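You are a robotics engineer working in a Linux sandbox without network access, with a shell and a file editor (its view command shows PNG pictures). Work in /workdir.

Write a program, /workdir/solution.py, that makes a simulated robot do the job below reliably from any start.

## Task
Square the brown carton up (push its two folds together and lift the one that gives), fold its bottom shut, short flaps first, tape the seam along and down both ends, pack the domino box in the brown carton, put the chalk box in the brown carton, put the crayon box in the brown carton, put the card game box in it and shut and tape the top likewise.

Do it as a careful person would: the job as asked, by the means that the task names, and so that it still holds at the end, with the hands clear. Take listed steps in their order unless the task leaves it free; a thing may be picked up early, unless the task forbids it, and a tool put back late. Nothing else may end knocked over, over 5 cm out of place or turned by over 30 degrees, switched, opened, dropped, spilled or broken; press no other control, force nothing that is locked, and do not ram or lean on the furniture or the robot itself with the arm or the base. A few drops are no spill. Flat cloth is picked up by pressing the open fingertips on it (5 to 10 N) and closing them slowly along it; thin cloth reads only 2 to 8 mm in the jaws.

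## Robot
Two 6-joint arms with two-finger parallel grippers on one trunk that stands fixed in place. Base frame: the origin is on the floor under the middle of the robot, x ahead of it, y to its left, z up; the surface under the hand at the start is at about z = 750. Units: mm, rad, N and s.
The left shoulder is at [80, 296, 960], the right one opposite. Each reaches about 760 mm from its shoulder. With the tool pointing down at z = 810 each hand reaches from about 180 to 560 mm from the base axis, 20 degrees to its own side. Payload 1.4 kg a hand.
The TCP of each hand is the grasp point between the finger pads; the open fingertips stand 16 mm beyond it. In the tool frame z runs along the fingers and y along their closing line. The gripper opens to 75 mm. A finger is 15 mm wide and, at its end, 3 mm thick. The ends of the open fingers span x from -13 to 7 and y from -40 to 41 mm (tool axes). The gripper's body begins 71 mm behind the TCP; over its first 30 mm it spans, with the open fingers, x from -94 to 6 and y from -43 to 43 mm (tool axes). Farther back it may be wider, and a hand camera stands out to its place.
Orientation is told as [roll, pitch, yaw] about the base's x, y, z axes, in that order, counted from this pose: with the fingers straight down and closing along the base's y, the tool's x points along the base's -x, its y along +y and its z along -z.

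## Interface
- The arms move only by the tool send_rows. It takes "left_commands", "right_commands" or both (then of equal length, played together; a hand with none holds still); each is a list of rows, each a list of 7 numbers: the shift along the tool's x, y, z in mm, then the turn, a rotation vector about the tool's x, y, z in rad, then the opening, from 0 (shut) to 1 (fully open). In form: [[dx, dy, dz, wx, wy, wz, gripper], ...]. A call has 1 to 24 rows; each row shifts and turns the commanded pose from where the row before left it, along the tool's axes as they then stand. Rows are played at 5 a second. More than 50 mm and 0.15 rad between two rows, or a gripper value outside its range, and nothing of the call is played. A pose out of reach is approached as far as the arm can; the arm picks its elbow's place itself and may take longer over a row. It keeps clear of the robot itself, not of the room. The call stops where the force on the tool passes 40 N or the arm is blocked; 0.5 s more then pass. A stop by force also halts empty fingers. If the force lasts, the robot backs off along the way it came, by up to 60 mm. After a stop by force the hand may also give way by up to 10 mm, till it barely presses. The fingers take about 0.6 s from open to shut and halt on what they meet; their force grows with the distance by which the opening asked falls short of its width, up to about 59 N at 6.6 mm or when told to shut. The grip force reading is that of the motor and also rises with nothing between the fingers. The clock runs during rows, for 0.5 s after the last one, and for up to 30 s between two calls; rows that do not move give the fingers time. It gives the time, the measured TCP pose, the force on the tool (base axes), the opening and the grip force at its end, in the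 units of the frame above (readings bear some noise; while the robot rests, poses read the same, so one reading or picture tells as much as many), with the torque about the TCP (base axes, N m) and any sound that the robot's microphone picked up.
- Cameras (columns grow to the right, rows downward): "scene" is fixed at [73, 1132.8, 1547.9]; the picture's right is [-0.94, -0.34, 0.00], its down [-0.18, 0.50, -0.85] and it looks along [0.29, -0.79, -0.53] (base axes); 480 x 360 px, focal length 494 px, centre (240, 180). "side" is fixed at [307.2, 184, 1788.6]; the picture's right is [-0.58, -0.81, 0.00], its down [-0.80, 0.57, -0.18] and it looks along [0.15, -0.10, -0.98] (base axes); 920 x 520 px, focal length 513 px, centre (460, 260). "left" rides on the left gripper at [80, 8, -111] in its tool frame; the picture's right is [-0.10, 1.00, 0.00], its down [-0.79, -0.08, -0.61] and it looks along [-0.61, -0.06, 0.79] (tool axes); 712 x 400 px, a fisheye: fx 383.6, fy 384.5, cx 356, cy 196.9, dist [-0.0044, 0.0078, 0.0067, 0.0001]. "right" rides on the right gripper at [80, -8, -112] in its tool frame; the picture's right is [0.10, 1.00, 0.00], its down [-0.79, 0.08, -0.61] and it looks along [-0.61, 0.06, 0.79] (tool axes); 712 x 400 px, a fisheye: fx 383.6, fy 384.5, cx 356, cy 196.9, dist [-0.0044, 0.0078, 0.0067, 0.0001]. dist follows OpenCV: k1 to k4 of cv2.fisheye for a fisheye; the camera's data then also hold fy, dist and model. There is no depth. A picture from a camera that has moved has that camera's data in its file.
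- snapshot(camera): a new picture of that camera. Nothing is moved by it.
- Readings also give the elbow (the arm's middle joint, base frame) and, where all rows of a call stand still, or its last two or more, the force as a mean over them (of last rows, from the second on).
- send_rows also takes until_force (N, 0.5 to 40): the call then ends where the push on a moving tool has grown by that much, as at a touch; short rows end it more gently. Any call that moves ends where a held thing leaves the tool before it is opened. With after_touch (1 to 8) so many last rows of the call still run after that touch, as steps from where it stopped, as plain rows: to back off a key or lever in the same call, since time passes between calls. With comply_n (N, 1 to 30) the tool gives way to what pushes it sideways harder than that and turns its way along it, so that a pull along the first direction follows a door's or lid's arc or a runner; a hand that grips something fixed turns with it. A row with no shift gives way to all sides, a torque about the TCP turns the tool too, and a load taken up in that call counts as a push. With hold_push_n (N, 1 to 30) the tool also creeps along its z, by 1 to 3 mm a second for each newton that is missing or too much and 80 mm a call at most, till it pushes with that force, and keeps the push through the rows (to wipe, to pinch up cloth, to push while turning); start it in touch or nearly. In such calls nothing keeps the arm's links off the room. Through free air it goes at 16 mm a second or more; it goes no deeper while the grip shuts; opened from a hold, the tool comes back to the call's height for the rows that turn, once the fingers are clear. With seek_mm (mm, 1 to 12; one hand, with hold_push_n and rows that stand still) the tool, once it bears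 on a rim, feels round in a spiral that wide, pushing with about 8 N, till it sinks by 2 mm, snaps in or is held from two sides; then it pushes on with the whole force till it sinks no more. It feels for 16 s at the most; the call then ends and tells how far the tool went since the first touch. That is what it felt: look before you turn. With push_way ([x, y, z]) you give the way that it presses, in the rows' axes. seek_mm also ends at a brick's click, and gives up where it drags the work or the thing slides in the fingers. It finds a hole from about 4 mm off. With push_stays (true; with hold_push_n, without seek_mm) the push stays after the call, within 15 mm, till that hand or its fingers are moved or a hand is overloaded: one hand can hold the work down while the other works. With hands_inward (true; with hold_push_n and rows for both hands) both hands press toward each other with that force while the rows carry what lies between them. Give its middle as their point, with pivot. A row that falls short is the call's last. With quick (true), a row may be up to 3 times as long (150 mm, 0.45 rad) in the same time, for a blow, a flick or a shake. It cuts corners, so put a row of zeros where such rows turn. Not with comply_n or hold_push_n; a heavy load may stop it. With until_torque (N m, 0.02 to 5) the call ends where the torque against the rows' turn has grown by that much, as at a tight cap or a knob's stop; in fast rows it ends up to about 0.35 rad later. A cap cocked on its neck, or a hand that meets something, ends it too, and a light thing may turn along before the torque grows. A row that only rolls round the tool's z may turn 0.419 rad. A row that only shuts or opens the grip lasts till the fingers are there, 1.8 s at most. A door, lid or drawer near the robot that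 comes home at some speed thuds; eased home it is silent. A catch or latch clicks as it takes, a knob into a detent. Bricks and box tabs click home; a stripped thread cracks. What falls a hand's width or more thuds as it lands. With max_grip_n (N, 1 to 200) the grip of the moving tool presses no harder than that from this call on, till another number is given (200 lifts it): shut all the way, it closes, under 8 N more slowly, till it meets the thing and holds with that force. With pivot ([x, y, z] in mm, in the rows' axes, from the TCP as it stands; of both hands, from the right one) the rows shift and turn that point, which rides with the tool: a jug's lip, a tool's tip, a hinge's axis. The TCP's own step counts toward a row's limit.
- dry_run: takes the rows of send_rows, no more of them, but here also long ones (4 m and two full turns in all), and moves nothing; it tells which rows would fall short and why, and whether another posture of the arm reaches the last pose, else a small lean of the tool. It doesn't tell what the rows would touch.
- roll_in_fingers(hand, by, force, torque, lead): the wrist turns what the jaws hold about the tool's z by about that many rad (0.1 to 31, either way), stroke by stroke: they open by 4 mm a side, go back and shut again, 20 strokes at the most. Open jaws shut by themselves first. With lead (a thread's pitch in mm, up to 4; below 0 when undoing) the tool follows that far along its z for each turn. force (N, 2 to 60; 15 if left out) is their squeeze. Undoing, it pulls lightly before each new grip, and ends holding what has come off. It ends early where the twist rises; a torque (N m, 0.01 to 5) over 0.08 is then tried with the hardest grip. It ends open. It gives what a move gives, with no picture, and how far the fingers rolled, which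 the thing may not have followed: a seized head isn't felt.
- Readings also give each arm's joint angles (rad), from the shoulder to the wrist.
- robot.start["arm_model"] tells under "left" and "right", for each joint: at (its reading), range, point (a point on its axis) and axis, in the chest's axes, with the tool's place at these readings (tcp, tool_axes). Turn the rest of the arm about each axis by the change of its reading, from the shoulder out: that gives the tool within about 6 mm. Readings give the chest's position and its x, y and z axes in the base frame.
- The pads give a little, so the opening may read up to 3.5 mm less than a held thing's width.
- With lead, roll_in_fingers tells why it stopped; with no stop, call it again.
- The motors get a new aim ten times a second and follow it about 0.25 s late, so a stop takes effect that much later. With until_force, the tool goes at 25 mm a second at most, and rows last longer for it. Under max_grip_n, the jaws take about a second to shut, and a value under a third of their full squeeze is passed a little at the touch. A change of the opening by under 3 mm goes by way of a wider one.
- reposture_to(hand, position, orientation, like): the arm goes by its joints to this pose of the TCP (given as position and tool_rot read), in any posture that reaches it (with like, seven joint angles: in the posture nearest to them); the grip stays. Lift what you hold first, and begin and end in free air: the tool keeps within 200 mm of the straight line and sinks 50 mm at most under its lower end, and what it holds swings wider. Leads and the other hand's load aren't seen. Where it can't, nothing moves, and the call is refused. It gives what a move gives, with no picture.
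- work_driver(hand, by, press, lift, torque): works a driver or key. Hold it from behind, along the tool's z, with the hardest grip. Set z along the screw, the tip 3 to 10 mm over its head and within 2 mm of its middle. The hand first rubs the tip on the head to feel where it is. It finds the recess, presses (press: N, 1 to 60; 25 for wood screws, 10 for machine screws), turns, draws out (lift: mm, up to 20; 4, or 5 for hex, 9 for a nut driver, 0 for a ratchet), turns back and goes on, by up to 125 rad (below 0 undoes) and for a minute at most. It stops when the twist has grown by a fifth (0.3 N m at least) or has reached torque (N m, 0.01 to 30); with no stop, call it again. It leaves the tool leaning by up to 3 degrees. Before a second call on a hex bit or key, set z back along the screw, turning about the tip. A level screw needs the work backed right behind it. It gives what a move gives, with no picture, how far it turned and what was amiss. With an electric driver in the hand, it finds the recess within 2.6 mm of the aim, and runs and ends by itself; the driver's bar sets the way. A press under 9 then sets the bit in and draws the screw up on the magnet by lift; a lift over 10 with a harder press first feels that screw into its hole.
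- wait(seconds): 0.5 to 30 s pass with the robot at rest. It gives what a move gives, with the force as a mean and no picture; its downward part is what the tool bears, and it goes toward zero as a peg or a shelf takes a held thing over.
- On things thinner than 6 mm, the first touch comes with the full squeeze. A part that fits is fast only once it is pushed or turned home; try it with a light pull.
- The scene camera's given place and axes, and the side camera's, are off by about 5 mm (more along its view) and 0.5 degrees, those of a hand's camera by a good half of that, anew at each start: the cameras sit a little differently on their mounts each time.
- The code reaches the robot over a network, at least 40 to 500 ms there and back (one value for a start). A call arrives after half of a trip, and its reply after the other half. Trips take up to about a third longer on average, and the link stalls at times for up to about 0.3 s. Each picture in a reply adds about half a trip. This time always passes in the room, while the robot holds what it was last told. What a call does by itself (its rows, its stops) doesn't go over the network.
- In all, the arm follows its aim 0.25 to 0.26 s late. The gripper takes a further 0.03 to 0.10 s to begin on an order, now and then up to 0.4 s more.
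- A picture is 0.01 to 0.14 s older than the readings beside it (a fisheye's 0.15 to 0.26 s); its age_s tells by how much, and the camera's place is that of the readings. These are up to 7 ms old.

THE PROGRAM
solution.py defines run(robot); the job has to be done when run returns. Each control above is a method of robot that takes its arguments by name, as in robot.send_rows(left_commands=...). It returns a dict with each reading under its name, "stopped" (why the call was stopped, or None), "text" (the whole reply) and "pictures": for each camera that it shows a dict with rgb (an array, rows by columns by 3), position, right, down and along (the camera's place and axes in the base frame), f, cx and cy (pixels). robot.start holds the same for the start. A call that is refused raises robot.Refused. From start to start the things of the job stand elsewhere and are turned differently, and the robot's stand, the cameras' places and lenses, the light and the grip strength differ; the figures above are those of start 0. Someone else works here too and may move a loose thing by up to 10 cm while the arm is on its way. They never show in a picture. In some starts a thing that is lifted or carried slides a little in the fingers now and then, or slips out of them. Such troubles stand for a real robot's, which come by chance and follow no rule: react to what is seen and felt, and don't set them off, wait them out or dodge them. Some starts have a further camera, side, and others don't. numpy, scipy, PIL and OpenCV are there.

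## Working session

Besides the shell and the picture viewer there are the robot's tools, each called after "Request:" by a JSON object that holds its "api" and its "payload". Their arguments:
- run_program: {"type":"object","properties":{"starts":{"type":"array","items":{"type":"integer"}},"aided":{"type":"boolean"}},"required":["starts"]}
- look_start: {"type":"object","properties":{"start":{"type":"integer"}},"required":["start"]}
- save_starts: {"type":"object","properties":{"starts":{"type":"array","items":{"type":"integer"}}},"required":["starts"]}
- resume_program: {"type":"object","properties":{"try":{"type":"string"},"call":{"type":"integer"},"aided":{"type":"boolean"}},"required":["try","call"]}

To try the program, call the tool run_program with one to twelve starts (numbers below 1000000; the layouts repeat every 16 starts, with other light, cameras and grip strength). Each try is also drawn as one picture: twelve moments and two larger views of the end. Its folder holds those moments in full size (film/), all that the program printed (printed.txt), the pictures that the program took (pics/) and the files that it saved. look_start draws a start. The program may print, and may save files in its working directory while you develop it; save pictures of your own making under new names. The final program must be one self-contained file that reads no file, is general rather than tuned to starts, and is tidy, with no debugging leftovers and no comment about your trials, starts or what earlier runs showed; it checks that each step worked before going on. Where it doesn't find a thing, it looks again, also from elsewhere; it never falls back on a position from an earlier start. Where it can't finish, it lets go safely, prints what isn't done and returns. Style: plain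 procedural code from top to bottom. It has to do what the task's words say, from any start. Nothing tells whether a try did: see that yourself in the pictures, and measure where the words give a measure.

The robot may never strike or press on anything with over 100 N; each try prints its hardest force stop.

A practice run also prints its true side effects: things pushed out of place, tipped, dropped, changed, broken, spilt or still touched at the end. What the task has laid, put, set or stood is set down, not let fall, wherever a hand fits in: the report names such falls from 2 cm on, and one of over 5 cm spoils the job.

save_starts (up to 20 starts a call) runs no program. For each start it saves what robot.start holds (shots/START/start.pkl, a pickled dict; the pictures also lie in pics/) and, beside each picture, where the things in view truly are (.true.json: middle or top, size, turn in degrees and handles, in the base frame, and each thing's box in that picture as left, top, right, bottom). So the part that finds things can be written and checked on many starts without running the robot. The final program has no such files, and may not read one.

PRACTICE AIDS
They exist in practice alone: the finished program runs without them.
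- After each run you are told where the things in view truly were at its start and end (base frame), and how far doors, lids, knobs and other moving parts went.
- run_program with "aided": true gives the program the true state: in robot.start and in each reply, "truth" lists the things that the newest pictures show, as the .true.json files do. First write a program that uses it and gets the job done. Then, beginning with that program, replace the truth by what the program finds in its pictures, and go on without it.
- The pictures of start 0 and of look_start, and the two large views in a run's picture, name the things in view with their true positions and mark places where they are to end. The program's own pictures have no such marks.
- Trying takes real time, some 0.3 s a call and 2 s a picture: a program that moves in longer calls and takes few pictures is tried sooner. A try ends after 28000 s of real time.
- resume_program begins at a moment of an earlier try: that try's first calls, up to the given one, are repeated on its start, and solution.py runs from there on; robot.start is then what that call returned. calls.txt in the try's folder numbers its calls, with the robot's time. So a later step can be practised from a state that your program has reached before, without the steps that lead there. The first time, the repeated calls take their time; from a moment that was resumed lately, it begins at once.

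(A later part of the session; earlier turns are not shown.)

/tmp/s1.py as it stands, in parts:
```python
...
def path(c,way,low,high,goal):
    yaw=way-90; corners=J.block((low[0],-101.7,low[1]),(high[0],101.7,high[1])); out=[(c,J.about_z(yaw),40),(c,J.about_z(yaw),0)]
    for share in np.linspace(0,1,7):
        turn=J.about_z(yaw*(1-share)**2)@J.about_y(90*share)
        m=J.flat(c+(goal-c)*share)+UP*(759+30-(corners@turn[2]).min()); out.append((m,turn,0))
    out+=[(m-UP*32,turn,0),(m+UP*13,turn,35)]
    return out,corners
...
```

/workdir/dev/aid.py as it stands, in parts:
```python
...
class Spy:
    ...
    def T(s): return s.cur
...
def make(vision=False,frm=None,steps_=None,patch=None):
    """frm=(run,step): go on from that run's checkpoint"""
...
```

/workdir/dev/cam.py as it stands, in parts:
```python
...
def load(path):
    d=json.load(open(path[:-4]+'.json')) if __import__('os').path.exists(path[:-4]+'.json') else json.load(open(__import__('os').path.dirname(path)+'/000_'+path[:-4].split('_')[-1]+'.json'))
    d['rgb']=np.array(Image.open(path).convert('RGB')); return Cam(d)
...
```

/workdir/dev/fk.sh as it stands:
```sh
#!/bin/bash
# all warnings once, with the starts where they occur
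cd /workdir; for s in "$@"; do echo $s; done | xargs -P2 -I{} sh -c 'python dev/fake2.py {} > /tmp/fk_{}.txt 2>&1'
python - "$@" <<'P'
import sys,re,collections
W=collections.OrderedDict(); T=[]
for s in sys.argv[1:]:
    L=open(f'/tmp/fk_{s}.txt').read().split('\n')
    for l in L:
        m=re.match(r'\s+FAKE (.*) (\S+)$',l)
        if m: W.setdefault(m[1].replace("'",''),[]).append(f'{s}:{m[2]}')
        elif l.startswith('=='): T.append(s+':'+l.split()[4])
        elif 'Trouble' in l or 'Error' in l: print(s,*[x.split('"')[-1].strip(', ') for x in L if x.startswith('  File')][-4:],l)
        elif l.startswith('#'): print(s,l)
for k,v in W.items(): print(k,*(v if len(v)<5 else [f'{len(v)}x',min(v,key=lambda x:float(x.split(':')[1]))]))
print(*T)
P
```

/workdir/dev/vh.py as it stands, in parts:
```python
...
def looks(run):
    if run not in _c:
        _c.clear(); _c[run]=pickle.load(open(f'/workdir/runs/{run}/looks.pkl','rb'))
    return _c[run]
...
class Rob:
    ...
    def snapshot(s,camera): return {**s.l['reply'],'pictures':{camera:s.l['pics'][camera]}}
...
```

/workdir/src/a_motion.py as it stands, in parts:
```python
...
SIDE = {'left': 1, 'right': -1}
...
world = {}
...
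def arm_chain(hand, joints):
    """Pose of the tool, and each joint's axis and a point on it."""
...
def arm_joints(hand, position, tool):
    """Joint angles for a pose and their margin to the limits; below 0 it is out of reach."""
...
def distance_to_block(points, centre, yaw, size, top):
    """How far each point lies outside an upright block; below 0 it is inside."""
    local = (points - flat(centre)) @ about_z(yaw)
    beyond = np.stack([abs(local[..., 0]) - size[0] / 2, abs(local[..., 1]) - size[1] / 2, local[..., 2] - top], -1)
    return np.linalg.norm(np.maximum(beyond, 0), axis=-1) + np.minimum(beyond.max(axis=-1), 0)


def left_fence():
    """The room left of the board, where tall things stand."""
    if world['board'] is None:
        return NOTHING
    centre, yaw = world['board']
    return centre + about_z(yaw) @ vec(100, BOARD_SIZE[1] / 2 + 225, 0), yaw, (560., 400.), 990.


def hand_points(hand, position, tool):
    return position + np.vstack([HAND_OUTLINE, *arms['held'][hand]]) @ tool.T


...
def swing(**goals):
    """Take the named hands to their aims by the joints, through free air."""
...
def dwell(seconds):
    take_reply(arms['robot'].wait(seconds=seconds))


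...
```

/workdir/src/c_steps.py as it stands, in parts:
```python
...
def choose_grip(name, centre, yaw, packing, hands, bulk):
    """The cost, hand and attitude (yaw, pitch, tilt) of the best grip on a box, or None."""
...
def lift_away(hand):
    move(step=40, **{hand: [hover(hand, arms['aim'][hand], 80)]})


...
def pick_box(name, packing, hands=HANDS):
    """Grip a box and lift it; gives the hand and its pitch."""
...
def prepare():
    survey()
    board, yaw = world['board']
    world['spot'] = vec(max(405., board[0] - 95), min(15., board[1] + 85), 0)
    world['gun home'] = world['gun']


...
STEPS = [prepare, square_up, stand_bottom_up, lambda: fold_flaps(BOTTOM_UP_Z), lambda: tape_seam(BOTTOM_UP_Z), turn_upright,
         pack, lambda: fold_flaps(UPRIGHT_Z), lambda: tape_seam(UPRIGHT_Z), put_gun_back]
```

```bash
cd /workdir; cat dev/fake2.py | head -60; cat dev/steps.py | grep -n "def cpose" -A25; python - <<'P'
import pickle
L=pickle.load(open('/workdir/runs/049_start16/looks.pkl','rb'))
print([l['tag'] for l in L]); print(L[20]['truth'].get('domino box'))
P
```

```text
"""ideal robot with a coarse collision check: fake2.py START... | RUN STEP"""
import sys,pickle,runpy,os,traceback
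sys.path.insert(0,'/workdir/dev')
from fake import *
import hand as Hd
class Fake2(Fake):
    fake=True
    def __init__(s,*a): super().__init__(*a); s.w={h:75. for h in BASE}; s.told=set(); s.rows=[]; s.calls=0
    def rep(s):
        r=super().rep(); r.pop('truth',None)
        for h in BASE:
            if hasattr(s,'J') and s.J.arms['aim'][h][3].any():
                p,R=s.J.arms['aim'][h][:2]; r[h+'_position']=list(p); r[h+'_tool_rot']=list(Rot.from_matrix(R@R0.T).as_euler('xyz'))
        for h in BASE: r[h+'_gripper_width']=s.w[h]
        return r
    def wait(s,seconds): s.t+=seconds; return s.rep()
    def send_rows(s,left_commands=None,right_commands=None,**k):
        s.rows=[]; C={'left':left_commands,'right':right_commands}; s.calls+=1
        names=[];f=sys._getframe(1); loc={}
        while f:
            if f.f_code.co_filename in('c_steps.py','a_motion.py'): names.append(f'{f.f_code.co_name}:{f.f_lineno}'); loc={**f.f_locals,**loc}
            f=f.f_back
        s.names=names
        for i in range(len(left_commands or right_commands)):
            for h in BASE:
                if C[h]:
                    w=C[h][i]; p,R=s.P[h]; s.P[h]=(p+R@w[:3],R@Rot.from_rotvec(w[3:6]).as_matrix()); assert np.linalg.norm(w[:3])<=50 and np.linalg.norm(w[3:6])<=0.15 and 0<=w[6]<=1,w
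                    m=ik(h,*s.P[h])[1]
                    if m<0: s.tell(f'reach {h}',round(m,2))
                    held=22 if any(n.startswith('grip_gun') for n in names) else {'d':46,'ch':45,'cr':50,'ca':54}[loc['name'][:1 if loc['name'][0]=='d' else 2]] if any(n.startswith('pick_box') for n in names) else 0
                    if w[6]>0: s.w[h]=w[6]*75
                    elif held or s.w[h] not in(22,46,45,50,54): s.w[h]=held
            s.rows.append(dict(s.P))
        s.t+=0.8+0.2*len(s.rows); return s.rep()
    def tell(s,what,val):
        key=(what,[n for n in s.names if not n.startswith(('move:','swing:','move_both','roll:'))][:2]); k=str(key)
        if k not in s.told: s.told.add(k); print('   FAKE',*key,val)
    def check(s,J,k,kw):
        s.J=J
        if k!='send_rows': return
        free=any(n.startswith(('swing','lift_away','approach')) for n in s.names); worst={}
        soft=any(J.arms['aim'][h][3].any() for h in BASE)
        for P in s.rows if not soft else [{h:J.arms['aim'][h][:2] for h in BASE}]:
            d={'hand-hand':Hd.hh(P['left'],P['right'])-15}
            for h in BASE:
                Q=P[h][0]+np.vstack([Hd.HP,[(0,38,16),(0,-38,16)]])@P[h][1].T
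                d['beam '+h]=Hd.dbox(Q,(-80,-420,820),(160,420,885))-15; d['table '+h]=Q[:-2,2].min()-772
                d['bin '+h]=J.distance_to_block(Q,*J.left_fence()).min()-5
                if free and h+'_commands' in kw:
                    if len(J.arms['held'][h]): Q=np.vstack([Q,P[h][0]+J.arms['held'][h]@P[h][1].T])
                    d['carton '+h]=J.distance_to_block(Q,*J.world['bulk']).min()-20; d['low '+h]=Q[:,2].min()-805
            for h in BASE:
                Q=P[h][0]+Hd.HP@P[h][1].T
                if 'gun' in J.world and not any('box' in n or 'gun' in n for n in s.names):
                    for n,(c,y) in J.world['boxes'].items(): d[n+' '+h]=J.distance_to_block(np.vstack([Q,P[h][0]+P[h][1][:,2]*16]),c,y,J.BOXES[n],759+J.BOXES[n][2]).min()-8
                    for k_,a_ in enumerate(J.gun_areas(*J.world['gun'])):
                        if J.arms['load']['right'] is None: d[f'gun{k_} '+h]=J.distance_to_block(np.vstack([Q,P[h][0]+P[h][1][:,2]*16]),*a_,759+(54 if k_<2 else 42)).min()-8
            for n,v in d.items(): worst[n]=min(v,worst.get(n,0))
        for n,v in worst.items():
            if v<0: s.tell(n,round(v))
77:def cpose(b):
78-    """true centre and axes (bottom->top, right->left, front->back) of the carton"""
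79-    T=b.T(); g=lambda n:np.array(T['brown carton '+n]['centre']) if 'brown carton '+n in T else None
80-    P=[];Q=[]; w=[T['brown carton '+k]['now'] for k in('left wall','right wall') if 'brown carton '+k in T]+[180-T['brown carton back wall']['now'] for _ in[0] if 'brown carton back wall' in T]
81-    if not w: return None
82-    th=radians(w[0]); e=V(0,-cos(th),sin(th))
83-    M={'left wall':V(0,101.7,0),'right wall':V(0,-101.7,0),'back wall':e*70+UP*1.7}
84-    for k,p in list(M.items())+[('front wall',-e*70-UP*1.7)]:
85-        if k in M and g(k) is not None: P.append(p);Q.append(g(k))
86-        for end,s in(('bottom',-1),('top',1)):
87-            n=k[:-4]+end+' flap'
88-            if g(n) is not None:
89-                a=radians(T['brown carton '+n]['now']); nrm={'l':-np.cross(V(1,0,0),-e),'r':np.cross(V(1,0,0),-e),'b':-UP,'f':UP}[k[0]]
90-                P.append(p+V(s*((47 if k[0] in 'lr' else 50.5)+35.5*cos(a)),0,0)+nrm*35.5*sin(a));Q.append(g(n))
91-    if 'brown carton' in T: P.append(-e*70-UP*1.7);Q.append(np.array(T['brown carton']['centre']))
92-    P=np.array(P);Q=np.array(Q)
93-    if len(P)<3: return None
94-    R=Rot.align_vectors(Q-Q.mean(0),P-P.mean(0))[0].as_matrix()
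95-    return Q.mean(0)-R@P.mean(0),R,w[0]
96-def crep(b,c=None,R=None):
97-    o=cpose(b)
98-    if o is None: print('     carton ?'); return
99-    s=f'     carton {o[0].round(0)} th {o[2]:.0f}'
100-    s+=f' err {(o[0]-c).round(0)} {np.degrees(Rot.from_matrix(o[1]@R.T).as_rotvec()).round(0)}' if c is not None else f' top {o[1][:,0].round(2)} long {degrees(atan2(o[1][1,1],o[1][0,1])):.0f}'
101-    T=b.T(); g=lambda n:(f"{T['brown carton '+n]['now']:.0f}" if 'brown carton '+n in T else '?')
102-    print(s,'bot',*[g(k+' bottom flap') for k in('left','right','front','back')],'top',*[g(k+' top flap') for k in('left','right','front','back')],flush=True)
['survey', 'box chalk box', 'box crayon box', 'box card game box', 'tube', 'tube', 'tube', 'tube', 'tube', 'carton 880.0', 'carton 880.0', 'carton 880.0', 'carton 880.0', 'gun', 'gun', 'roller 880.0', 'carton 880.0', 'carton 880.0', 'side', 'carton 811.3', 'box domino box', 'carton 811.3', 'box chalk box', 'carton 811.3', 'box crayon box', 'carton 811.3', 'box card game box', 'carton 811.3', 'carton 811.3', 'carton 811.3', 'carton 811.3', 'gun', 'roller 811.3', 'carton 811.3', 'gun']
{'name': 'domino box', 'centre': [538.0, 413.0, 777.0], 'size': [115.0, 46.0, 36.0], 'yaw': -88.0, 'tilt': 0, 'foot_top_z': [759.0, 795.0]}
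```

```bash
cd /workdir; cat > dev/x1.py <<'P'
"""calibration experiment"""
import sys,pickle,copy
sys.path.insert(0,'/workdir/dev')
import aid,numpy as np
V=lambda *a:np.array(a,float)
POSES=dict(A=(-0.3,0,1.6,1.45,0,0),B=(-0.15,-0.15,1.95,1.5,0,0),C=(-0.35,0.5,1.5,1.3,0,0),D=(-0.6,-0.15,1.62,1.47,0,0),E=(-0.2,0.2,1.6,1.45,0.35,-0.9),F=(-0.35,0.1,1.6,1.5,-0.3,0.8))
def patch(J,spy):
    fake=type(spy.r).__name__=='Fake2'
    def snap(tag,cams):
        if fake: return
        P={c:spy.snapshot(camera=c)['pictures'][c] for c in cams}
        spy.pics.append(dict(tag=tag,n=spy.n,pics=P,truth=copy.deepcopy(spy.T()),alltruth=copy.deepcopy(spy.truth),world=copy.deepcopy(J.world),reply={k:v for k,v in spy.last.items() if k not in('pictures','truth')}))
    def go():
        J.prepare()
        for k in 'BCEFD':
            J.swing(**{h:(*J.arm_chain(h,V(*POSES[k])*(1 if h=='left' else V(-1,1,1,1,-1,-1)))[:2],1.,J.ZERO) for h in J.HANDS}); J.dwell(0.5)
            snap('cal'+k,J.HANDS+(('scene','side') if k in 'B' else ()))
        held={}
        for h,names in (('left',('crayon box','domino box')),('right',('chalk box','card game box'))):
            for n in names:
                if J.choose_grip(n,*J.world['boxes'][n],False,[h],J.world['bulk']):
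                    J.pick_box(n,False,[h]); J.lift_away(h); held[h]=n; break
        rng=np.random.default_rng(1); log=[]
        for i in range(22):
            goals={}
            for h in held:
                while 1:
                    q=V(rng.uniform(-0.6,0.3),rng.uniform(-0.2,1.0),rng.uniform(0.8,2.2),rng.uniform(-0.2,1.4),rng.uniform(-0.9,0.9),rng.uniform(-1.4,1.4))*(1 if h=='left' else V(-1,1,1,1,-1,-1))
                    p,R,_=J.arm_chain(h,q); Q=J.hand_points(h,p,R)
                    if R[2,2]<-0.45 and 850<Q[:,2].min()<930 and J.distance_to_block(Q,*J.BEAM).min()>50 and J.distance_to_block(Q,*J.left_fence()).min()>50 and (Q[:,1]*J.SIDE[h]).min()>70 and p[0]<600 and J.arm_joints(h,p,R)[1]>0.1: break
                goals[h]=(p,R,0.,J.ZERO)
            J.swing(**goals); J.dwell(0.5)
            if not fake: log.append(dict(reply={k:v for k,v in spy.last.items() if k not in('pictures','truth')},truth=copy.deepcopy(spy.T()),held=held))
        pickle.dump(log,open('poses.pkl','wb'))
    J.STEPS[:]=[go]
run=aid.make(patch=patch)
P
cat > solution.py <<'P'
import sys; sys.path.insert(0,'/workdir/dev')
from x1 import run
P
sed -n 60,90p dev/fake2.py; bash dev/fk.sh 0 3 4 10 8 2
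```

```text
            if v<0: s.tell(n,round(v))
if __name__=='__main__':
    os.makedirs('/tmp/fk',exist_ok=True); os.chdir('/tmp/fk'); import aid
    if '_start' in sys.argv[1]:
        m=pickle.load(open(f'/workdir/runs/{sys.argv[1]}/marks.pkl','rb'))[int(sys.argv[2])]; r=Fake2(m['reply'],m['arms']['sent'])
        (runpy.run_path('/workdir/solution.py')['run'] if os.environ.get('SOL') else aid.make(False,(sys.argv[1],int(sys.argv[2]))))(r); print('call',m['n'],'time',r.t)
    else:
      for a in sys.argv[1:]:
        os.environ['LAY']=a; r=Fake2(pickle.load(open(f'/workdir/shots/{a}/start.pkl','rb')))
        try: (runpy.run_path('/workdir/solution.py')['run'] if os.environ.get('SOL') else aid.make())(r)
        except Exception: print(''.join(traceback.format_exc().splitlines(True)[-9:]))
        print('== start',a,'time',round(r.t),'calls',r.calls)
hand-hand [fold_short_flaps:532, repeat:578] 6x 0:-15
hand-hand [fold_long_flaps:569, repeat:578] 6x 0:-2
carton right [turn_crosswise:482, repeat:578] 6x 0:-1
beam right [move_box_clear:198, clear_areas:209] 8:0
beam right [set_jaws:414, move_box_clear:199] 8:0
0:786 3:761 4:743 10:757 8:715 2:759
```

```bash
cd /workdir; SOL=1 bash dev/fk.sh 0 3 4 10 8 2 5 12
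```

```text
0:118 3:114 4:123 10:114 8:119 2:115 5:124 12:114
```

Request:
{"api": "run_program", "payload": {"starts": [0,3,10,8,5,24,16,25], "aided": true}}

```text
start 0: the program ran to its end; ended at 144 s after 91 calls; force stops 0; side effects: crayons is still touched; chalks is still touched; picture: runs/052_start0/film.png
truly, at the start (base frame, mm): brown carton middle [480.0, 166.0, 761.0], turned -90.0 degrees; domino box middle [538.0, 413.0, 777.0], turned -88.0 degrees; brown carton inside top [435.0, 166.0, 832.0], turned -90.0 degrees; chalk box middle [390.0, -139.0, 774.0], turned 2.0 degrees; crayon box middle [426.0, 330.0, 773.0], turned -171.0 degrees; card game box middle [562.0, -149.0, 771.0], turned -14.0 degrees; brown carton left bottom flap middle [398.0, 196.0, 767.0], turned to 0.0 degrees (shut 90.0, open 0.0); brown carton front bottom flap middle [394.0, 166.0, 761.0], turned to 0.0 degrees (shut 90.0, open 0.0); brown carton back bottom flap middle [394.0, 26.0, 770.0], turned to 0.0 degrees (shut 90.0, open 0.0); brown carton left wall middle [480.0, 196.0, 767.0], turned to 2.0 degrees (shut 90.0, open 0.0); brown carton back wall middle [480.0, 26.0, 770.0], turned to 178.0 degrees (shut 90.0, open 0.0); black work board middle [480.0, 96.0, 754.0], turned -90.0 degrees; brown carton left top flap middle [563.0, 196.0, 767.0], turned to 0.0 degrees (shut 90.0, open 0.0); brown carton front top flap middle [566.0, 166.0, 761.0], turned to 0.0 degrees (shut 90.0, open 0.0); brown carton back top flap middle [567.0, 26.0, 770.0], turned to 0.0 degrees (shut 90.0, open 0.0); base tier left door middle [436.0, 587.0, 871.0], turned to 0.0 degrees (shut 0.0, open 150.0)
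truly, at the end (base frame, mm): brown carton middle [480.0, 166.0, 761.0], turned -90.0 degrees; domino box middle [538.0, 413.0, 777.0], turned -88.0 degrees; brown carton inside top [435.0, 166.0, 832.0], turned -90.0 degrees; chalk box middle [554.0, -140.0, 918.0], turned 67.0 degrees; crayon box middle [325.0, 251.0, 888.0], turned 149.0 degrees; card game box middle [562.0, -149.0, 771.0], turned -14.0 degrees; brown carton left bottom flap middle [398.0, 196.0, 767.0], turned to 0.0 degrees (shut 90.0, open 0.0); brown carton front bottom flap middle [394.0, 166.0, 761.0], turned to 0.0 degrees (shut 90.0, open 0.0); red tape gun middle [489.0, -263.0, 788.0], turned 0.0 degrees; brown carton left wall middle [480.0, 196.0, 767.0], turned to 2.0 degrees (shut 90.0, open 0.0); brown carton right top flap middle [563.0, -4.0, 763.0], turned to -0.0 degrees (shut 90.0, open 0.0); brown carton right wall middle [480.0, -4.0, 763.0], turned to 2.0 degrees (shut 90.0, open 0.0); brown carton back top flap middle [567.0, 26.0, 770.0], turned to 0.0 degrees (shut 90.0, open 0.0); brown carton back wall middle [480.0, 26.0, 770.0], turned to 178.0 degrees (shut 90.0, open 0.0); black work board middle [480.0, 96.0, 754.0], turned -90.0 degrees; brown carton right bottom flap middle [398.0, -4.0, 763.0], turned to -0.0 degrees (shut 90.0, open 0.0)
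truly, parts that move: brown carton left bottom flap turns from 90 (shut) to 0 (open) degrees: 0 at the start, 0 to 0 on the way, 0 at the end; brown carton front bottom flap turns from 90 (shut) to 0 (open) degrees: 0 at the start, 0 to 0 on the way, 0 at the end; brown carton back bottom flap turns from 90 (shut) to 0 (open) degrees: 0 at the start, 0 to 0 on the way, 0 at the end; brown carton left wall turns from 90 (shut) to 0 (open) degrees: 2 at the start, 2 to 2 on the way, 2 at the end; brown carton back wall turns from 90 (shut) to 0 (open) degrees: 178 at the start, 178 to 178 on the way, 178 at the end; brown carton left top flap turns from 90 (shut) to 0 (open) degrees: 0 at the start, 0 to 0 on the way, 0 at the end; brown carton front top flap turns from 90 (shut) to 0 (open) degrees: 0 at the start, 0 to 0 on the way, 0 at the end; brown carton back top flap turns from 90 (shut) to 0 (open) degrees: 0 at the start, 0 to 0 on the way, 0 at the end
step 0 call 0 t 0.0 C 480 95 766 top 1.00 0.00 -0.00 az 90 th 2 b 0 ? 0 0 t 0 ? 0 0
step 1 call 91 t 143.6 C 480 96 766 top 1.00 0.00 0.01 az 90 th 2 b 0 -0 0 0 t ? ? ? 0

start 3: the program ran to its end; ended at 141 s after 91 calls; force stops 0; side effects: crayons is still touched; chalks is still touched; picture: runs/052_start3/film.png
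truly, at the start (base frame, mm): brown carton middle [440.0, 80.0, 761.0], turned -90.0 degrees; domino box middle [585.0, 321.0, 777.0], turned -88.0 degrees; brown carton inside top [395.0, 80.0, 832.0], turned -90.0 degrees; chalk box middle [302.0, -210.0, 774.0], turned -137.0 degrees; crayon box middle [411.0, 298.0, 773.0], turned -72.0 degrees; card game box middle [509.0, -221.0, 771.0], turned -80.0 degrees; brown carton back bottom flap middle [354.0, -60.0, 770.0], turned to 0.0 degrees (shut 90.0, open 0.0); brown carton left bottom flap middle [358.0, 110.0, 767.0], turned to 0.0 degrees (shut 90.0, open 0.0); brown carton right bottom flap middle [358.0, -90.0, 763.0], turned to -0.0 degrees (shut 90.0, open 0.0); brown carton front bottom flap middle [354.0, 80.0, 761.0], turned to 0.0 degrees (shut 90.0, open 0.0); brown carton left wall middle [440.0, 110.0, 767.0], turned to 2.0 degrees (shut 90.0, open 0.0); brown carton back wall middle [440.0, -60.0, 770.0], turned to 178.0 degrees (shut 90.0, open 0.0); brown carton right wall middle [440.0, -90.0, 763.0], turned to 2.0 degrees (shut 90.0, open 0.0); black work board middle [440.0, 10.0, 754.0], turned -90.0 degrees; brown carton left top flap middle [522.0, 110.0, 767.0], turned to 0.0 degrees (shut 90.0, open 0.0); base tier left door middle [395.0, 485.0, 871.0], turned to 0.0 degrees (shut 0.0, open 150.0)
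truly, at the end (base frame, mm): brown carton middle [440.0, 80.0, 761.0], turned -90.0 degrees; domino box middle [585.0, 321.0, 777.0], turned -88.0 degrees; brown carton inside top [395.0, 80.0, 832.0], turned -90.0 degrees; chalk box middle [327.0, -137.0, 918.0], turned 131.0 degrees; crayon box middle [362.0, 185.0, 899.0], turned -19.0 degrees; card game box middle [509.0, -221.0, 771.0], turned -80.0 degrees; brown carton left bottom flap middle [358.0, 110.0, 767.0], turned to 0.0 degrees (shut 90.0, open 0.0); brown carton right bottom flap middle [358.0, -90.0, 763.0], turned to -0.0 degrees (shut 90.0, open 0.0); brown carton left wall middle [440.0, 110.0, 767.0], turned to 2.0 degrees (shut 90.0, open 0.0); brown carton back bottom flap middle [354.0, -60.0, 770.0], turned to 0.0 degrees (shut 90.0, open 0.0); brown carton front bottom flap middle [354.0, 80.0, 761.0], turned to 0.0 degrees (shut 90.0, open 0.0); brown carton right wall middle [440.0, -90.0, 763.0], turned to 2.0 degrees (shut 90.0, open 0.0); brown carton back wall middle [440.0, -60.0, 770.0], turned to 178.0 degrees (shut 90.0, open 0.0); brown carton left top flap middle [522.0, 110.0, 767.0], turned to 0.0 degrees (shut 90.0, open 0.0); brown carton front top flap middle [526.0, 80.0, 761.0], turned to 0.0 degrees (shut 90.0, open 0.0); black work board middle [440.0, 10.0, 754.0], turned -90.0 degrees
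truly, parts that move: brown carton back bottom flap turns from 90 (shut) to 0 (open) degrees: 0 at the start, 0 to 0 on the way, 0 at the end; brown carton left bottom flap turns from 90 (shut) to 0 (open) degrees: 0 at the start, 0 to 0 on the way, 0 at the end; brown carton right bottom flap turns from 90 (shut) to 0 (open) degrees: -0 at the start, -0 to -0 on the way, -0 at the end; brown carton front bottom flap turns from 90 (shut) to 0 (open) degrees: 0 at the start, 0 to 0 on the way, 0 at the end; brown carton left wall turns from 90 (shut) to 0 (open) degrees: 2 at the start, 2 to 2 on the way, 2 at the end; brown carton back wall turns from 90 (shut) to 0 (open) degrees: 178 at the start, 178 to 178 on the way, 178 at the end; brown carton right wall turns from 90 (shut) to 0 (open) degrees: 2 at the start, 2 to 2 on the way, 2 at the end; brown carton left top flap turns from 90 (shut) to 0 (open) degrees: 0 at the start, 0 to 0 on the way, 0 at the end
step 0 call 0 t 0.0 C 440 10 765 top 1.00 -0.00 0.00 az 90 th 2 b 0 -0 0 0 t 0 ? ? ?
step 1 call 91 t 140.8 C 440 10 765 top 1.00 -0.00 -0.00 az 90 th 2 b 0 -0 0 0 t 0 ? 0 ?

start 10: the program ran to its end; ended at 147 s after 111 calls; force stops 0; side effects: crayons is still touched; picture: runs/052_start10/film.png
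truly, at the start (base frame, mm): domino box middle [600.0, 174.0, 777.0], turned 98.0 degrees; brown carton inside top [395.0, 80.0, 832.0], turned -90.0 degrees; chalk box middle [350.0, -225.0, 774.0], turned 2.0 degrees; crayon box middle [330.0, 230.0, 773.0], turned 163.0 degrees; card game box middle [485.0, -225.0, 771.0], turned 5.0 degrees; brown carton left bottom flap middle [358.0, 110.0, 767.0], turned to 0.0 degrees (shut 90.0, open 0.0); red tape gun middle [449.0, -350.0, 788.0], turned 0.0 degrees; brown carton front bottom flap middle [354.0, 80.0, 761.0], turned to 0.0 degrees (shut 90.0, open 0.0); brown carton left wall middle [440.0, 110.0, 767.0], turned to 2.0 degrees (shut 90.0, open 0.0); brown carton back bottom flap middle [354.0, -60.0, 770.0], turned to 0.0 degrees (shut 90.0, open 0.0); black work board middle [440.0, 10.0, 754.0], turned -90.0 degrees; brown carton left top flap middle [522.0, 110.0, 767.0], turned to 0.0 degrees (shut 90.0, open 0.0); brown carton front top flap middle [526.0, 80.0, 761.0], turned to 0.0 degrees (shut 90.0, open 0.0); brown carton right bottom flap middle [358.0, -90.0, 763.0], turned to -0.0 degrees (shut 90.0, open 0.0); brown carton back wall middle [440.0, -60.0, 770.0], turned to 178.0 degrees (shut 90.0, open 0.0); base tier left door middle [386.0, 487.0, 871.0], turned to 0.0 degrees (shut 0.0, open 150.0)
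truly, at the end (base frame, mm): brown carton middle [440.0, 80.0, 761.0], turned -90.0 degrees; domino box middle [600.0, 174.0, 777.0], turned 98.0 degrees; brown carton inside top [395.0, 80.0, 832.0], turned -90.0 degrees; chalk box middle [370.0, -250.0, 781.0], turned 8.0 degrees; crayon box middle [331.0, 227.0, 907.0], turned 163.0 degrees; card game box middle [485.0, -225.0, 771.0], turned 5.0 degrees; brown carton left bottom flap middle [358.0, 110.0, 767.0], turned to 0.0 degrees (shut 90.0, open 0.0); brown carton front bottom flap middle [354.0, 80.0, 761.0], turned to 0.0 degrees (shut 90.0, open 0.0); brown carton left wall middle [440.0, 110.0, 767.0], turned to 2.0 degrees (shut 90.0, open 0.0); base tier left door middle [386.0, 487.0, 871.0], turned to 0.0 degrees (shut 0.0, open 150.0); brown carton left top flap middle [522.0, 110.0, 767.0], turned to 0.0 degrees (shut 90.0, open 0.0); brown carton front top flap middle [526.0, 80.0, 761.0], turned to 0.0 degrees (shut 90.0, open 0.0); black work board middle [440.0, 10.0, 754.0], turned -90.0 degrees; base tier front snap bead middle [495.0, 489.0, 967.0], slid to 0.0 (shut 0.0, open 4.0); base tier door frame middle [495.0, 487.0, 846.0], turned to 90.0 degrees (shut 0.0, open 90.0); brown carton back bottom flap middle [354.0, -60.0, 770.0], turned to 0.0 degrees (shut 90.0, open 0.0)
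truly, parts that move: brown carton left bottom flap turns from 90 (shut) to 0 (open) degrees: 0 at the start, 0 to 0 on the way, 0 at the end; brown carton front bottom flap turns from 90 (shut) to 0 (open) degrees: 0 at the start, 0 to 0 on the way, 0 at the end; brown carton left wall turns from 90 (shut) to 0 (open) degrees: 2 at the start, 2 to 2 on the way, 2 at the end; brown carton back bottom flap turns from 90 (shut) to 0 (open) degrees: 0 at the start, 0 to 0 on the way, 0 at the end; brown carton left top flap turns from 90 (shut) to 0 (open) degrees: 0 at the start, 0 to 0 on the way, 0 at the end; brown carton front top flap turns from 90 (shut) to 0 (open) degrees: 0 at the start, 0 to 0 on the way, 0 at the end; brown carton right bottom flap turns from 90 (shut) to 0 (open) degrees: -0 at the start, -0 to -0 on the way, -0 at the end; brown carton back wall turns from 90 (shut) to 0 (open) degrees: 178 at the start, 178 to 178 on the way, 178 at the end
step 0 call 0 t 0.0 C 440 10 766 top 1.00 -0.00 0.00 az 90 th 2 b 0 -0 0 0 t 0 ? 0 ?
    if i<(steps_ or len(J.STEPS)): J.STEPS[i]()
                                   ~~~~~~~~~~^^
  File "/workdir/dev/x1.py", line 22, in go
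    J.pick_box(n,False,[h]); J.lift_away(h); held[h]=n; break
    ~~~~~~~~~~^^^^^^^^^^^^^
  File "c_steps.py", line 159, in pick_box
job.Trouble: the chalk box could not be gripped
 C 440 9 766 top 1.00 -0.00 -0.00 az 90 th 2 b 0 ? 0 0 t 0 ? 0 ?

start 8: the program ran to its end; ended at 135 s after 88 calls; force stops 0; side effects: crayons is still touched; chalks is still touched; picture: runs/052_start8/film.png
truly, at the start (base frame, mm): brown carton middle [390.0, 80.0, 761.0], turned -90.0 degrees; domino box middle [477.0, 357.0, 777.0], turned -48.0 degrees; brown carton inside top [345.0, 80.0, 832.0], turned -90.0 degrees; chalk box middle [300.0, -225.0, 774.0], turned 2.0 degrees; crayon box middle [249.0, 251.0, 773.0], turned -47.0 degrees; card game box middle [537.0, -224.0, 771.0], turned -66.0 degrees; brown carton back bottom flap middle [304.0, -60.0, 770.0], turned to 0.0 degrees (shut 90.0, open 0.0); brown carton left bottom flap middle [308.0, 110.0, 767.0], turned to 0.0 degrees (shut 90.0, open 0.0); brown carton left wall middle [390.0, 110.0, 767.0], turned to 2.0 degrees (shut 90.0, open 0.0); brown carton back wall middle [390.0, -60.0, 770.0], turned to 178.0 degrees (shut 90.0, open 0.0); brown carton front bottom flap middle [304.0, 80.0, 761.0], turned to 0.0 degrees (shut 90.0, open 0.0); brown carton left top flap middle [472.0, 110.0, 767.0], turned to 0.0 degrees (shut 90.0, open 0.0); black work board middle [390.0, 10.0, 754.0], turned -90.0 degrees; brown carton front top flap middle [476.0, 80.0, 761.0], turned to 0.0 degrees (shut 90.0, open 0.0); brown carton back top flap middle [476.0, -60.0, 770.0], turned to 0.0 degrees (shut 90.0, open 0.0); base tier left door middle [342.0, 490.0, 871.0], turned to 0.0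 degrees (shut 0.0, open 150.0)
truly, at the end (base frame, mm): brown carton middle [390.0, 80.0, 761.0], turned -90.0 degrees; domino box middle [477.0, 357.0, 777.0], turned -48.0 degrees; brown carton inside top [345.0, 80.0, 832.0], turned -90.0 degrees; chalk box middle [329.0, -138.0, 922.0], turned -49.0 degrees; crayon box middle [369.0, 184.0, 901.0], turned -11.0 degrees; card game box middle [537.0, -224.0, 771.0], turned -66.0 degrees; brown carton left wall middle [390.0, 110.0, 767.0], turned to 2.0 degrees (shut 90.0, open 0.0); brown carton left bottom flap middle [308.0, 110.0, 767.0], turned to 0.0 degrees (shut 90.0, open 0.0); brown carton back bottom flap middle [304.0, -60.0, 770.0], turned to 0.0 degrees (shut 90.0, open 0.0); brown carton back wall middle [390.0, -60.0, 770.0], turned to 178.0 degrees (shut 90.0, open 0.0); brown carton left top flap middle [472.0, 110.0, 767.0], turned to 0.0 degrees (shut 90.0, open 0.0); brown carton front bottom flap middle [304.0, 80.0, 761.0], turned to 0.0 degrees (shut 90.0, open 0.0); brown carton front top flap middle [476.0, 80.0, 761.0], turned to 0.0 degrees (shut 90.0, open 0.0); brown carton back top flap middle [476.0, -60.0, 770.0], turned to 0.0 degrees (shut 90.0, open 0.0); black work board middle [390.0, 10.0, 754.0], turned -90.0 degrees; red tape gun middle [398.0, -350.0, 788.0], turned 0.0 degrees
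truly, parts that move: brown carton back bottom flap turns from 90 (shut) to 0 (open) degrees: 0 at the start, 0 to 0 on the way, 0 at the end; brown carton left bottom flap turns from 90 (shut) to 0 (open) degrees: 0 at the start, 0 to 0 on the way, 0 at the end; brown carton left wall turns from 90 (shut) to 0 (open) degrees: 2 at the start, 2 to 2 on the way, 2 at the end; brown carton back wall turns from 90 (shut) to 0 (open) degrees: 178 at the start, 178 to 178 on the way, 178 at the end; brown carton front bottom flap turns from 90 (shut) to 0 (open) degrees: 0 at the start, 0 to 0 on the way, 0 at the end; brown carton left top flap turns from 90 (shut) to 0 (open) degrees: 0 at the start, 0 to 0 on the way, 0 at the end; brown carton front top flap turns from 90 (shut) to 0 (open) degrees: 0 at the start, 0 to 0 on the way, 0 at the end; brown carton back top flap turns from 90 (shut) to 0 (open) degrees: 0 at the start, 0 to 0 on the way, 0 at the end
step 0 call 0 t 0.0 C 390 9 766 top 1.00 0.00 0.00 az 90 th 2 b 0 ? 0 0 t 0 ? 0 0
step 1 call 88 t 134.6 C 390 10 765 top 1.00 -0.00 0.00 az 90 th 2 b 0 -0 0 0 t 0 ? 0 0

start 5: the program ran to its end; ended at 148 s after 89 calls; force stops 0; side effects: crayons is still touched; chalks is still touched; picture: runs/052_start5/film.png
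truly, at the start (base frame, mm): brown carton middle [390.0, 80.0, 761.0], turned -90.0 degrees; domino box middle [474.0, 288.0, 777.0], turned 108.0 degrees; brown carton inside top [345.0, 80.0, 832.0], turned -90.0 degrees; chalk box middle [397.0, -232.0, 774.0], turned 91.0 degrees; crayon box middle [268.0, 286.0, 773.0], turned 16.0 degrees; card game box middle [501.0, -226.0, 771.0], turned 34.0 degrees; brown carton left bottom flap middle [308.0, 110.0, 767.0], turned to 0.0 degrees (shut 90.0, open 0.0); brown carton left wall middle [390.0, 110.0, 767.0], turned to 2.0 degrees (shut 90.0, open 0.0); brown carton front bottom flap middle [304.0, 80.0, 761.0], turned to 0.0 degrees (shut 90.0, open 0.0); brown carton left top flap middle [472.0, 110.0, 767.0], turned to 0.0 degrees (shut 90.0, open 0.0); red tape gun middle [398.0, -350.0, 788.0], turned 0.0 degrees; brown carton front top flap middle [476.0, 80.0, 761.0], turned to 0.0 degrees (shut 90.0, open 0.0); black work board middle [390.0, 10.0, 754.0], turned -90.0 degrees; base tier left door middle [356.0, 481.0, 871.0], turned to 0.0 degrees (shut 0.0, open 150.0); base tier front snap bead middle [465.0, 487.0, 967.0], slid to 0.0 (shut 0.0, open 4.0); brown carton back bottom flap middle [304.0, -60.0, 770.0], turned to 0.0 degrees (shut 90.0, open 0.0)
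truly, at the end (base frame, mm): brown carton middle [390.0, 80.0, 761.0], turned -90.0 degrees; domino box middle [474.0, 288.0, 777.0], turned 108.0 degrees; brown carton inside top [345.0, 80.0, 832.0], turned -90.0 degrees; chalk box middle [329.0, -144.0, 916.0], turned 132.0 degrees; crayon box middle [371.0, 184.0, 906.0], turned -9.0 degrees; card game box middle [501.0, -226.0, 771.0], turned 34.0 degrees; brown carton left wall middle [390.0, 110.0, 767.0], turned to 2.0 degrees (shut 90.0, open 0.0); brown carton right bottom flap middle [308.0, -90.0, 763.0], turned to -0.0 degrees (shut 90.0, open 0.0); brown carton left bottom flap middle [308.0, 110.0, 767.0], turned to 0.0 degrees (shut 90.0, open 0.0); brown carton back bottom flap middle [304.0, -60.0, 770.0], turned to 0.0 degrees (shut 90.0, open 0.0); brown carton right wall middle [390.0, -90.0, 763.0], turned to 2.0 degrees (shut 90.0, open 0.0); brown carton back wall middle [390.0, -60.0, 770.0], turned to 178.0 degrees (shut 90.0, open 0.0); brown carton left top flap middle [472.0, 110.0, 767.0], turned to 0.0 degrees (shut 90.0, open 0.0); brown carton front bottom flap middle [304.0, 80.0, 761.0], turned to 0.0 degrees (shut 90.0, open 0.0); brown carton front top flap middle [476.0, 80.0, 761.0], turned to 0.0 degrees (shut 90.0, open 0.0); brown carton right top flap middle [472.0, -90.0, 763.0], turned to -0.0 degrees (shut 90.0, open 0.0)
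truly, parts that move: brown carton left bottom flap turns from 90 (shut) to 0 (open) degrees: 0 at the start, 0 to 0 on the way, 0 at the end; brown carton left wall turns from 90 (shut) to 0 (open) degrees: 2 at the start, 2 to 2 on the way, 2 at the end; brown carton front bottom flap turns from 90 (shut) to 0 (open) degrees: 0 at the start, 0 to 0 on the way, 0 at the end; brown carton left top flap turns from 90 (shut) to 0 (open) degrees: 0 at the start, 0 to 0 on the way, 0 at the end; brown carton front top flap turns from 90 (shut) to 0 (open) degrees: 0 at the start, 0 to 0 on the way, 0 at the end; base tier left door turns from 0 (shut) to 150 (open) degrees: 0 at the start, 0 to 0 on the way, 0 at the end; base tier front snap bead slides from 0 (shut) to 4 (open) mm: 0 at the start, 0 to 0 on the way, 0 at the end; brown carton back bottom flap turns from 90 (shut) to 0 (open) degrees: 0 at the start, 0 to 0 on the way, 0 at the end
step 0 call 0 t 0.0 C 390 9 766 top 1.00 -0.00 -0.00 az 90 th 2 b 0 ? 0 0 t 0 ? 0 ?
step 1 call 89 t 148.0 C 390 10 765 top 1.00 0.00 -0.00 az 90 th 2 b 0 ? 0 0 t 0 -0 0 0

start 24: the program ran to its end; ended at 113 s after 78 calls; force stops 0; side effects: chalks is still touched; picture: runs/052_start24/film.png
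truly, at the start (base frame, mm): brown carton middle [390.0, 80.0, 761.0], turned -90.0 degrees; domino box middle [477.0, 357.0, 777.0], turned -48.0 degrees; brown carton inside top [345.0, 80.0, 832.0], turned -90.0 degrees; chalk box middle [300.0, -225.0, 774.0], turned 2.0 degrees; crayon box middle [249.0, 251.0, 773.0], turned -47.0 degrees; card game box middle [537.0, -224.0, 771.0], turned -66.0 degrees; brown carton back bottom flap middle [304.0, -60.0, 770.0], turned to 0.0 degrees (shut 90.0, open 0.0); brown carton back wall middle [390.0, -60.0, 770.0], turned to 178.0 degrees (shut 90.0, open 0.0); brown carton front bottom flap middle [304.0, 80.0, 761.0], turned to 0.0 degrees (shut 90.0, open 0.0); brown carton left bottom flap middle [308.0, 110.0, 767.0], turned to 0.0 degrees (shut 90.0, open 0.0); black work board middle [390.0, 10.0, 754.0], turned -90.0 degrees; brown carton left wall middle [390.0, 110.0, 767.0], turned to 2.0 degrees (shut 90.0, open 0.0); brown carton back top flap middle [476.0, -60.0, 770.0], turned to 0.0 degrees (shut 90.0, open 0.0); brown carton left top flap middle [472.0, 110.0, 767.0], turned to 0.0 degrees (shut 90.0, open 0.0); brown carton front top flap middle [476.0, 80.0, 761.0], turned to 0.0 degrees (shut 90.0, open 0.0); base tier left door middle [342.0, 490.0, 871.0], turned to 0.0 degrees (shut 0.0, open 150.0)
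truly, at the end (base frame, mm): brown carton middle [390.0, 80.0, 761.0], turned -90.0 degrees; domino box middle [477.0, 357.0, 777.0], turned -48.0 degrees; brown carton inside top [345.0, 80.0, 832.0], turned -90.0 degrees; chalk box middle [491.0, -160.0, 905.0], turned -17.0 degrees; crayon box middle [464.0, 195.0, 778.0], turned 6.0 degrees; card game box middle [537.0, -224.0, 771.0], turned -66.0 degrees; brown carton right top flap middle [473.0, -90.0, 763.0], turned to -0.0 degrees (shut 90.0, open 0.0); brown carton back top flap middle [476.0, -60.0, 770.0], turned to 0.0 degrees (shut 90.0, open 0.0); brown carton right wall middle [390.0, -90.0, 763.0], turned to 2.0 degrees (shut 90.0, open 0.0); brown carton back wall middle [390.0, -60.0, 770.0], turned to 178.0 degrees (shut 90.0, open 0.0); brown carton left top flap middle [473.0, 110.0, 767.0], turned to 0.3 degrees (shut 90.0, open 0.0); brown carton front top flap middle [476.0, 80.0, 761.0], turned to 0.1 degrees (shut 90.0, open 0.0); red tape gun middle [398.0, -350.0, 788.0], turned 0.0 degrees; brown carton left wall middle [390.0, 110.0, 767.0], turned to 2.0 degrees (shut 90.0, open 0.0); brown carton back bottom flap middle [304.0, -60.0, 770.0], turned to 0.0 degrees (shut 90.0, open 0.0); black work board middle [390.0, 10.0, 754.0], turned -90.0 degrees
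truly, parts that move: brown carton back bottom flap turns from 90 (shut) to 0 (open) degrees: 0 at the start, 0 to 0 on the way, 0 at the end; brown carton back wall turns from 90 (shut) to 0 (open) degrees: 178 at the start, 178 to 178 on the way, 178 at the end; brown carton front bottom flap turns from 90 (shut) to 0 (open) degrees: 0 at the start, 0 to 0 on the way, 0 at the end; brown carton left bottom flap turns from 90 (shut) to 0 (open) degrees: 0 at the start, 0 to 0 on the way, 0 at the end; brown carton left wall turns from 90 (shut) to 0 (open) degrees: 2 at the start, 2 to 2 on the way, 2 at the end; brown carton back top flap turns from 90 (shut) to 0 (open) degrees: 0 at the start, 0 to 0 on the way, 0 at the end; brown carton left top flap turns from 90 (shut) to 0 (open) degrees: 0 at the start, 0 to 0.3 on the way, 0.3 at the end; brown carton front top flap turns from 90 (shut) to 0 (open) degrees: 0 at the start, 0 to 0.1 on the way, 0.1 at the end
step 0 call 0 t 0.0 C 390 9 766 top 1.00 0.00 0.00 az 90 th 2 b 0 ? 0 0 t 0 ? 0 0
                                   ~~~~~~~~~~^^
  File "/workdir/dev/x1.py", line 32, in go
    J.swing(**goals); J.dwell(0.5)
    ~~~~~~~^^^^^^^^^
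  File "a_motion.py", line 394, in swing
  File "a_motion.py", line 305, in move
job.Stopped: stopped in row 14 (left hand): the held thing left the tool; the commanded pose is now the measured one
 C 390 10 765 top 1.00 -0.00 0.00 az 90 th 2 b ? -0 ? 0 t 0 ? 0 0

start 16: the program ran to its end; ended at 211 s after 105 calls; force stops 0; side effects: crayons is still touched; chalks is still touched; picture: runs/052_start16/film.png
truly, at the start (base frame, mm): brown carton middle [480.0, 166.0, 761.0], turned -90.0 degrees; domino box middle [538.0, 413.0, 777.0], turned -88.0 degrees; brown carton inside top [435.0, 166.0, 832.0], turned -90.0 degrees; chalk box middle [390.0, -139.0, 774.0], turned 2.0 degrees; crayon box middle [426.0, 330.0, 773.0], turned -171.0 degrees; card game box middle [562.0, -149.0, 771.0], turned -14.0 degrees; brown carton back bottom flap middle [394.0, 26.0, 770.0], turned to 0.0 degrees (shut 90.0, open 0.0); base tier left door middle [436.0, 587.0, 871.0], turned to 0.0 degrees (shut 0.0, open 150.0); brown carton back wall middle [480.0, 26.0, 770.0], turned to 178.0 degrees (shut 90.0, open 0.0); base tier left snap bead middle [312.0, 788.0, 967.0], slid to 0.0 (shut 0.0, open 4.0); brown carton front bottom flap middle [394.0, 166.0, 761.0], turned to 0.0 degrees (shut 90.0, open 0.0); base tier left side panel middle [310.0, 788.0, 872.0], turned to 90.0 degrees (shut 0.0, open 90.0); black work board middle [480.0, 96.0, 754.0], turned -90.0 degrees; brown carton left bottom flap middle [398.0, 196.0, 767.0], turned to 0.0 degrees (shut 90.0, open 0.0); base tier front snap bead middle [545.0, 589.0, 967.0], slid to 0.0 (shut 0.0, open 4.0); brown carton back top flap middle [567.0, 26.0, 770.0], turned to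 0.0 degrees (shut 90.0, open 0.0)
truly, at the end (base frame, mm): brown carton middle [480.0, 166.0, 761.0], turned -90.0 degrees; domino box middle [538.0, 413.0, 777.0], turned -88.0 degrees; brown carton inside top [435.0, 166.0, 832.0], turned -90.0 degrees; chalk box middle [549.0, -143.0, 921.0], turned 66.0 degrees; crayon box middle [326.0, 248.0, 899.0], turned 149.0 degrees; card game box middle [562.0, -149.0, 771.0], turned -14.0 degrees; brown carton left bottom flap middle [398.0, 196.0, 767.0], turned to 0.0 degrees (shut 90.0, open 0.0); brown carton front bottom flap middle [394.0, 166.0, 761.0], turned to 0.0 degrees (shut 90.0, open 0.0); red tape gun middle [489.0, -263.0, 788.0], turned 0.0 degrees; brown carton left wall middle [480.0, 196.0, 767.0], turned to 2.0 degrees (shut 90.0, open 0.0); brown carton right top flap middle [563.0, -4.0, 763.0], turned to -0.0 degrees (shut 90.0, open 0.0); brown carton right wall middle [480.0, -4.0, 763.0], turned to 2.0 degrees (shut 90.0, open 0.0); brown carton back top flap middle [567.0, 26.0, 770.0], turned to 0.0 degrees (shut 90.0, open 0.0); brown carton back wall middle [480.0, 26.0, 770.0], turned to 178.0 degrees (shut 90.0, open 0.0); brown carton right bottom flap middle [398.0, -4.0, 763.0], turned to -0.0 degrees (shut 90.0, open 0.0); black work board middle [480.0, 96.0, 754.0], turned -90.0 degrees
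truly, parts that move: brown carton back bottom flap turns from 90 (shut) to 0 (open) degrees: 0 at the start, 0 to 0 on the way, 0 at the end; base tier left door turns from 0 (shut) to 150 (open) degrees: 0 at the start, 0 to 0 on the way, 0 at the end; brown carton back wall turns from 90 (shut) to 0 (open) degrees: 178 at the start, 178 to 178 on the way, 178 at the end; base tier left snap bead slides from 0 (shut) to 4 (open) mm: 0 at the start, 0 to 0 on the way, 0 at the end; brown carton front bottom flap turns from 90 (shut) to 0 (open) degrees: 0 at the start, 0 to 0 on the way, 0 at the end; base tier left side panel turns from 0 (shut) to 90 (open) degrees: 90 at the start, 90 to 90 on the way, 90 at the end; brown carton left bottom flap turns from 90 (shut) to 0 (open) degrees: 0 at the start, 0 to 0 on the way, 0 at the end; base tier front snap bead slides from 0 (shut) to 4 (open) mm: 0 at the start, 0 to 0 on the way, 0 at the end
step 0 call 0 t 0.0 C 480 96 766 top 1.00 0.00 -0.00 az 90 th 2 b 0 ? 0 0 t ? ? ? 0
step 1 call 105 t 211.2 C 480 96 766 top 1.00 -0.00 0.01 az 90 th 2 b 0 -0 0 0 t 0 ? ? 0

start 25: the program ran to its end; ended at 134 s after 89 calls; force stops 0; side effects: crayons is still touched; chalks is still touched; picture: runs/052_start25/film.png
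truly, at the start (base frame, mm): brown carton middle [390.0, 80.0, 761.0], turned -90.0 degrees; domino box middle [513.0, 315.0, 777.0], turned -111.0 degrees; brown carton inside top [345.0, 80.0, 832.0], turned -90.0 degrees; chalk box middle [235.0, -83.0, 774.0], turned -96.0 degrees; crayon box middle [234.0, 249.0, 773.0], turned 110.0 degrees; card game box middle [515.0, -232.0, 771.0], turned 25.0 degrees; brown carton back bottom flap middle [304.0, -60.0, 770.0], turned to 0.0 degrees (shut 90.0, open 0.0); brown carton left bottom flap middle [308.0, 110.0, 767.0], turned to 0.0 degrees (shut 90.0, open 0.0); brown carton back wall middle [390.0, -60.0, 770.0], turned to 178.0 degrees (shut 90.0, open 0.0); brown carton left wall middle [390.0, 110.0, 767.0], turned to 2.0 degrees (shut 90.0, open 0.0); brown carton front bottom flap middle [304.0, 80.0, 761.0], turned to 0.0 degrees (shut 90.0, open 0.0); black work board middle [390.0, 10.0, 754.0], turned -90.0 degrees; brown carton left top flap middle [472.0, 110.0, 767.0], turned to 0.0 degrees (shut 90.0, open 0.0); base tier left door middle [358.0, 484.0, 871.0], turned to 0.0 degrees (shut 0.0, open 150.0); brown carton back top flap middle [476.0, -60.0, 770.0], turned to 0.0 degrees (shut 90.0, open 0.0); brown carton front top flap middle [476.0, 80.0, 761.0], turned to 0.0 degrees (shut 90.0, open 0.0)
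truly, at the end (base frame, mm): brown carton middle [390.0, 80.0, 761.0], turned -90.0 degrees; domino box middle [513.0, 315.0, 777.0], turned -111.0 degrees; brown carton inside top [345.0, 80.0, 832.0], turned -90.0 degrees; chalk box middle [331.0, -146.0, 918.0], turned 131.0 degrees; crayon box middle [376.0, 186.0, 909.0], turned 166.0 degrees; card game box middle [515.0, -232.0, 771.0], turned 25.0 degrees; brown carton left wall middle [390.0, 110.0, 767.0], turned to 2.0 degrees (shut 90.0, open 0.0); brown carton left bottom flap middle [308.0, 110.0, 767.0], turned to 0.0 degrees (shut 90.0, open 0.0); brown carton back bottom flap middle [304.0, -60.0, 770.0], turned to 0.0 degrees (shut 90.0, open 0.0); brown carton back wall middle [390.0, -60.0, 770.0], turned to 178.0 degrees (shut 90.0, open 0.0); brown carton left top flap middle [472.0, 110.0, 767.0], turned to 0.0 degrees (shut 90.0, open 0.0); brown carton front bottom flap middle [304.0, 80.0, 761.0], turned to 0.0 degrees (shut 90.0, open 0.0); brown carton front top flap middle [476.0, 80.0, 761.0], turned to 0.0 degrees (shut 90.0, open 0.0); brown carton back top flap middle [476.0, -60.0, 770.0], turned to 0.0 degrees (shut 90.0, open 0.0); black work board middle [390.0, 10.0, 754.0], turned -90.0 degrees; red tape gun middle [399.0, -350.0, 788.0], turned 0.0 degrees
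truly, parts that move: brown carton back bottom flap turns from 90 (shut) to 0 (open) degrees: 0 at the start, 0 to 0 on the way, 0 at the end; brown carton left bottom flap turns from 90 (shut) to 0 (open) degrees: 0 at the start, 0 to 0 on the way, 0 at the end; brown carton back wall turns from 90 (shut) to 0 (open) degrees: 178 at the start, 178 to 178 on the way, 178 at the end; brown carton left wall turns from 90 (shut) to 0 (open) degrees: 2 at the start, 2 to 2 on the way, 2 at the end; brown carton front bottom flap turns from 90 (shut) to 0 (open) degrees: 0 at the start, 0 to 0 on the way, 0 at the end; brown carton left top flap turns from 90 (shut) to 0 (open) degrees: 0 at the start, 0 to 0 on the way, 0 at the end; base tier left door turns from 0 (shut) to 150 (open) degrees: 0 at the start, 0 to 0 on the way, 0 at the end; brown carton back top flap turns from 90 (shut) to 0 (open) degrees: 0 at the start, 0 to 0 on the way, 0 at the end
step 0 call 0 t 0.0 C 390 9 766 top 1.00 0.00 0.00 az 90 th 2 b 0 ? 0 0 t 0 ? 0 0
step 1 call 89 t 134.4 C 390 10 766 top 1.00 -0.00 0.00 az 90 th 2 b 0 -0 0 0 t 0 ? 0 0
```

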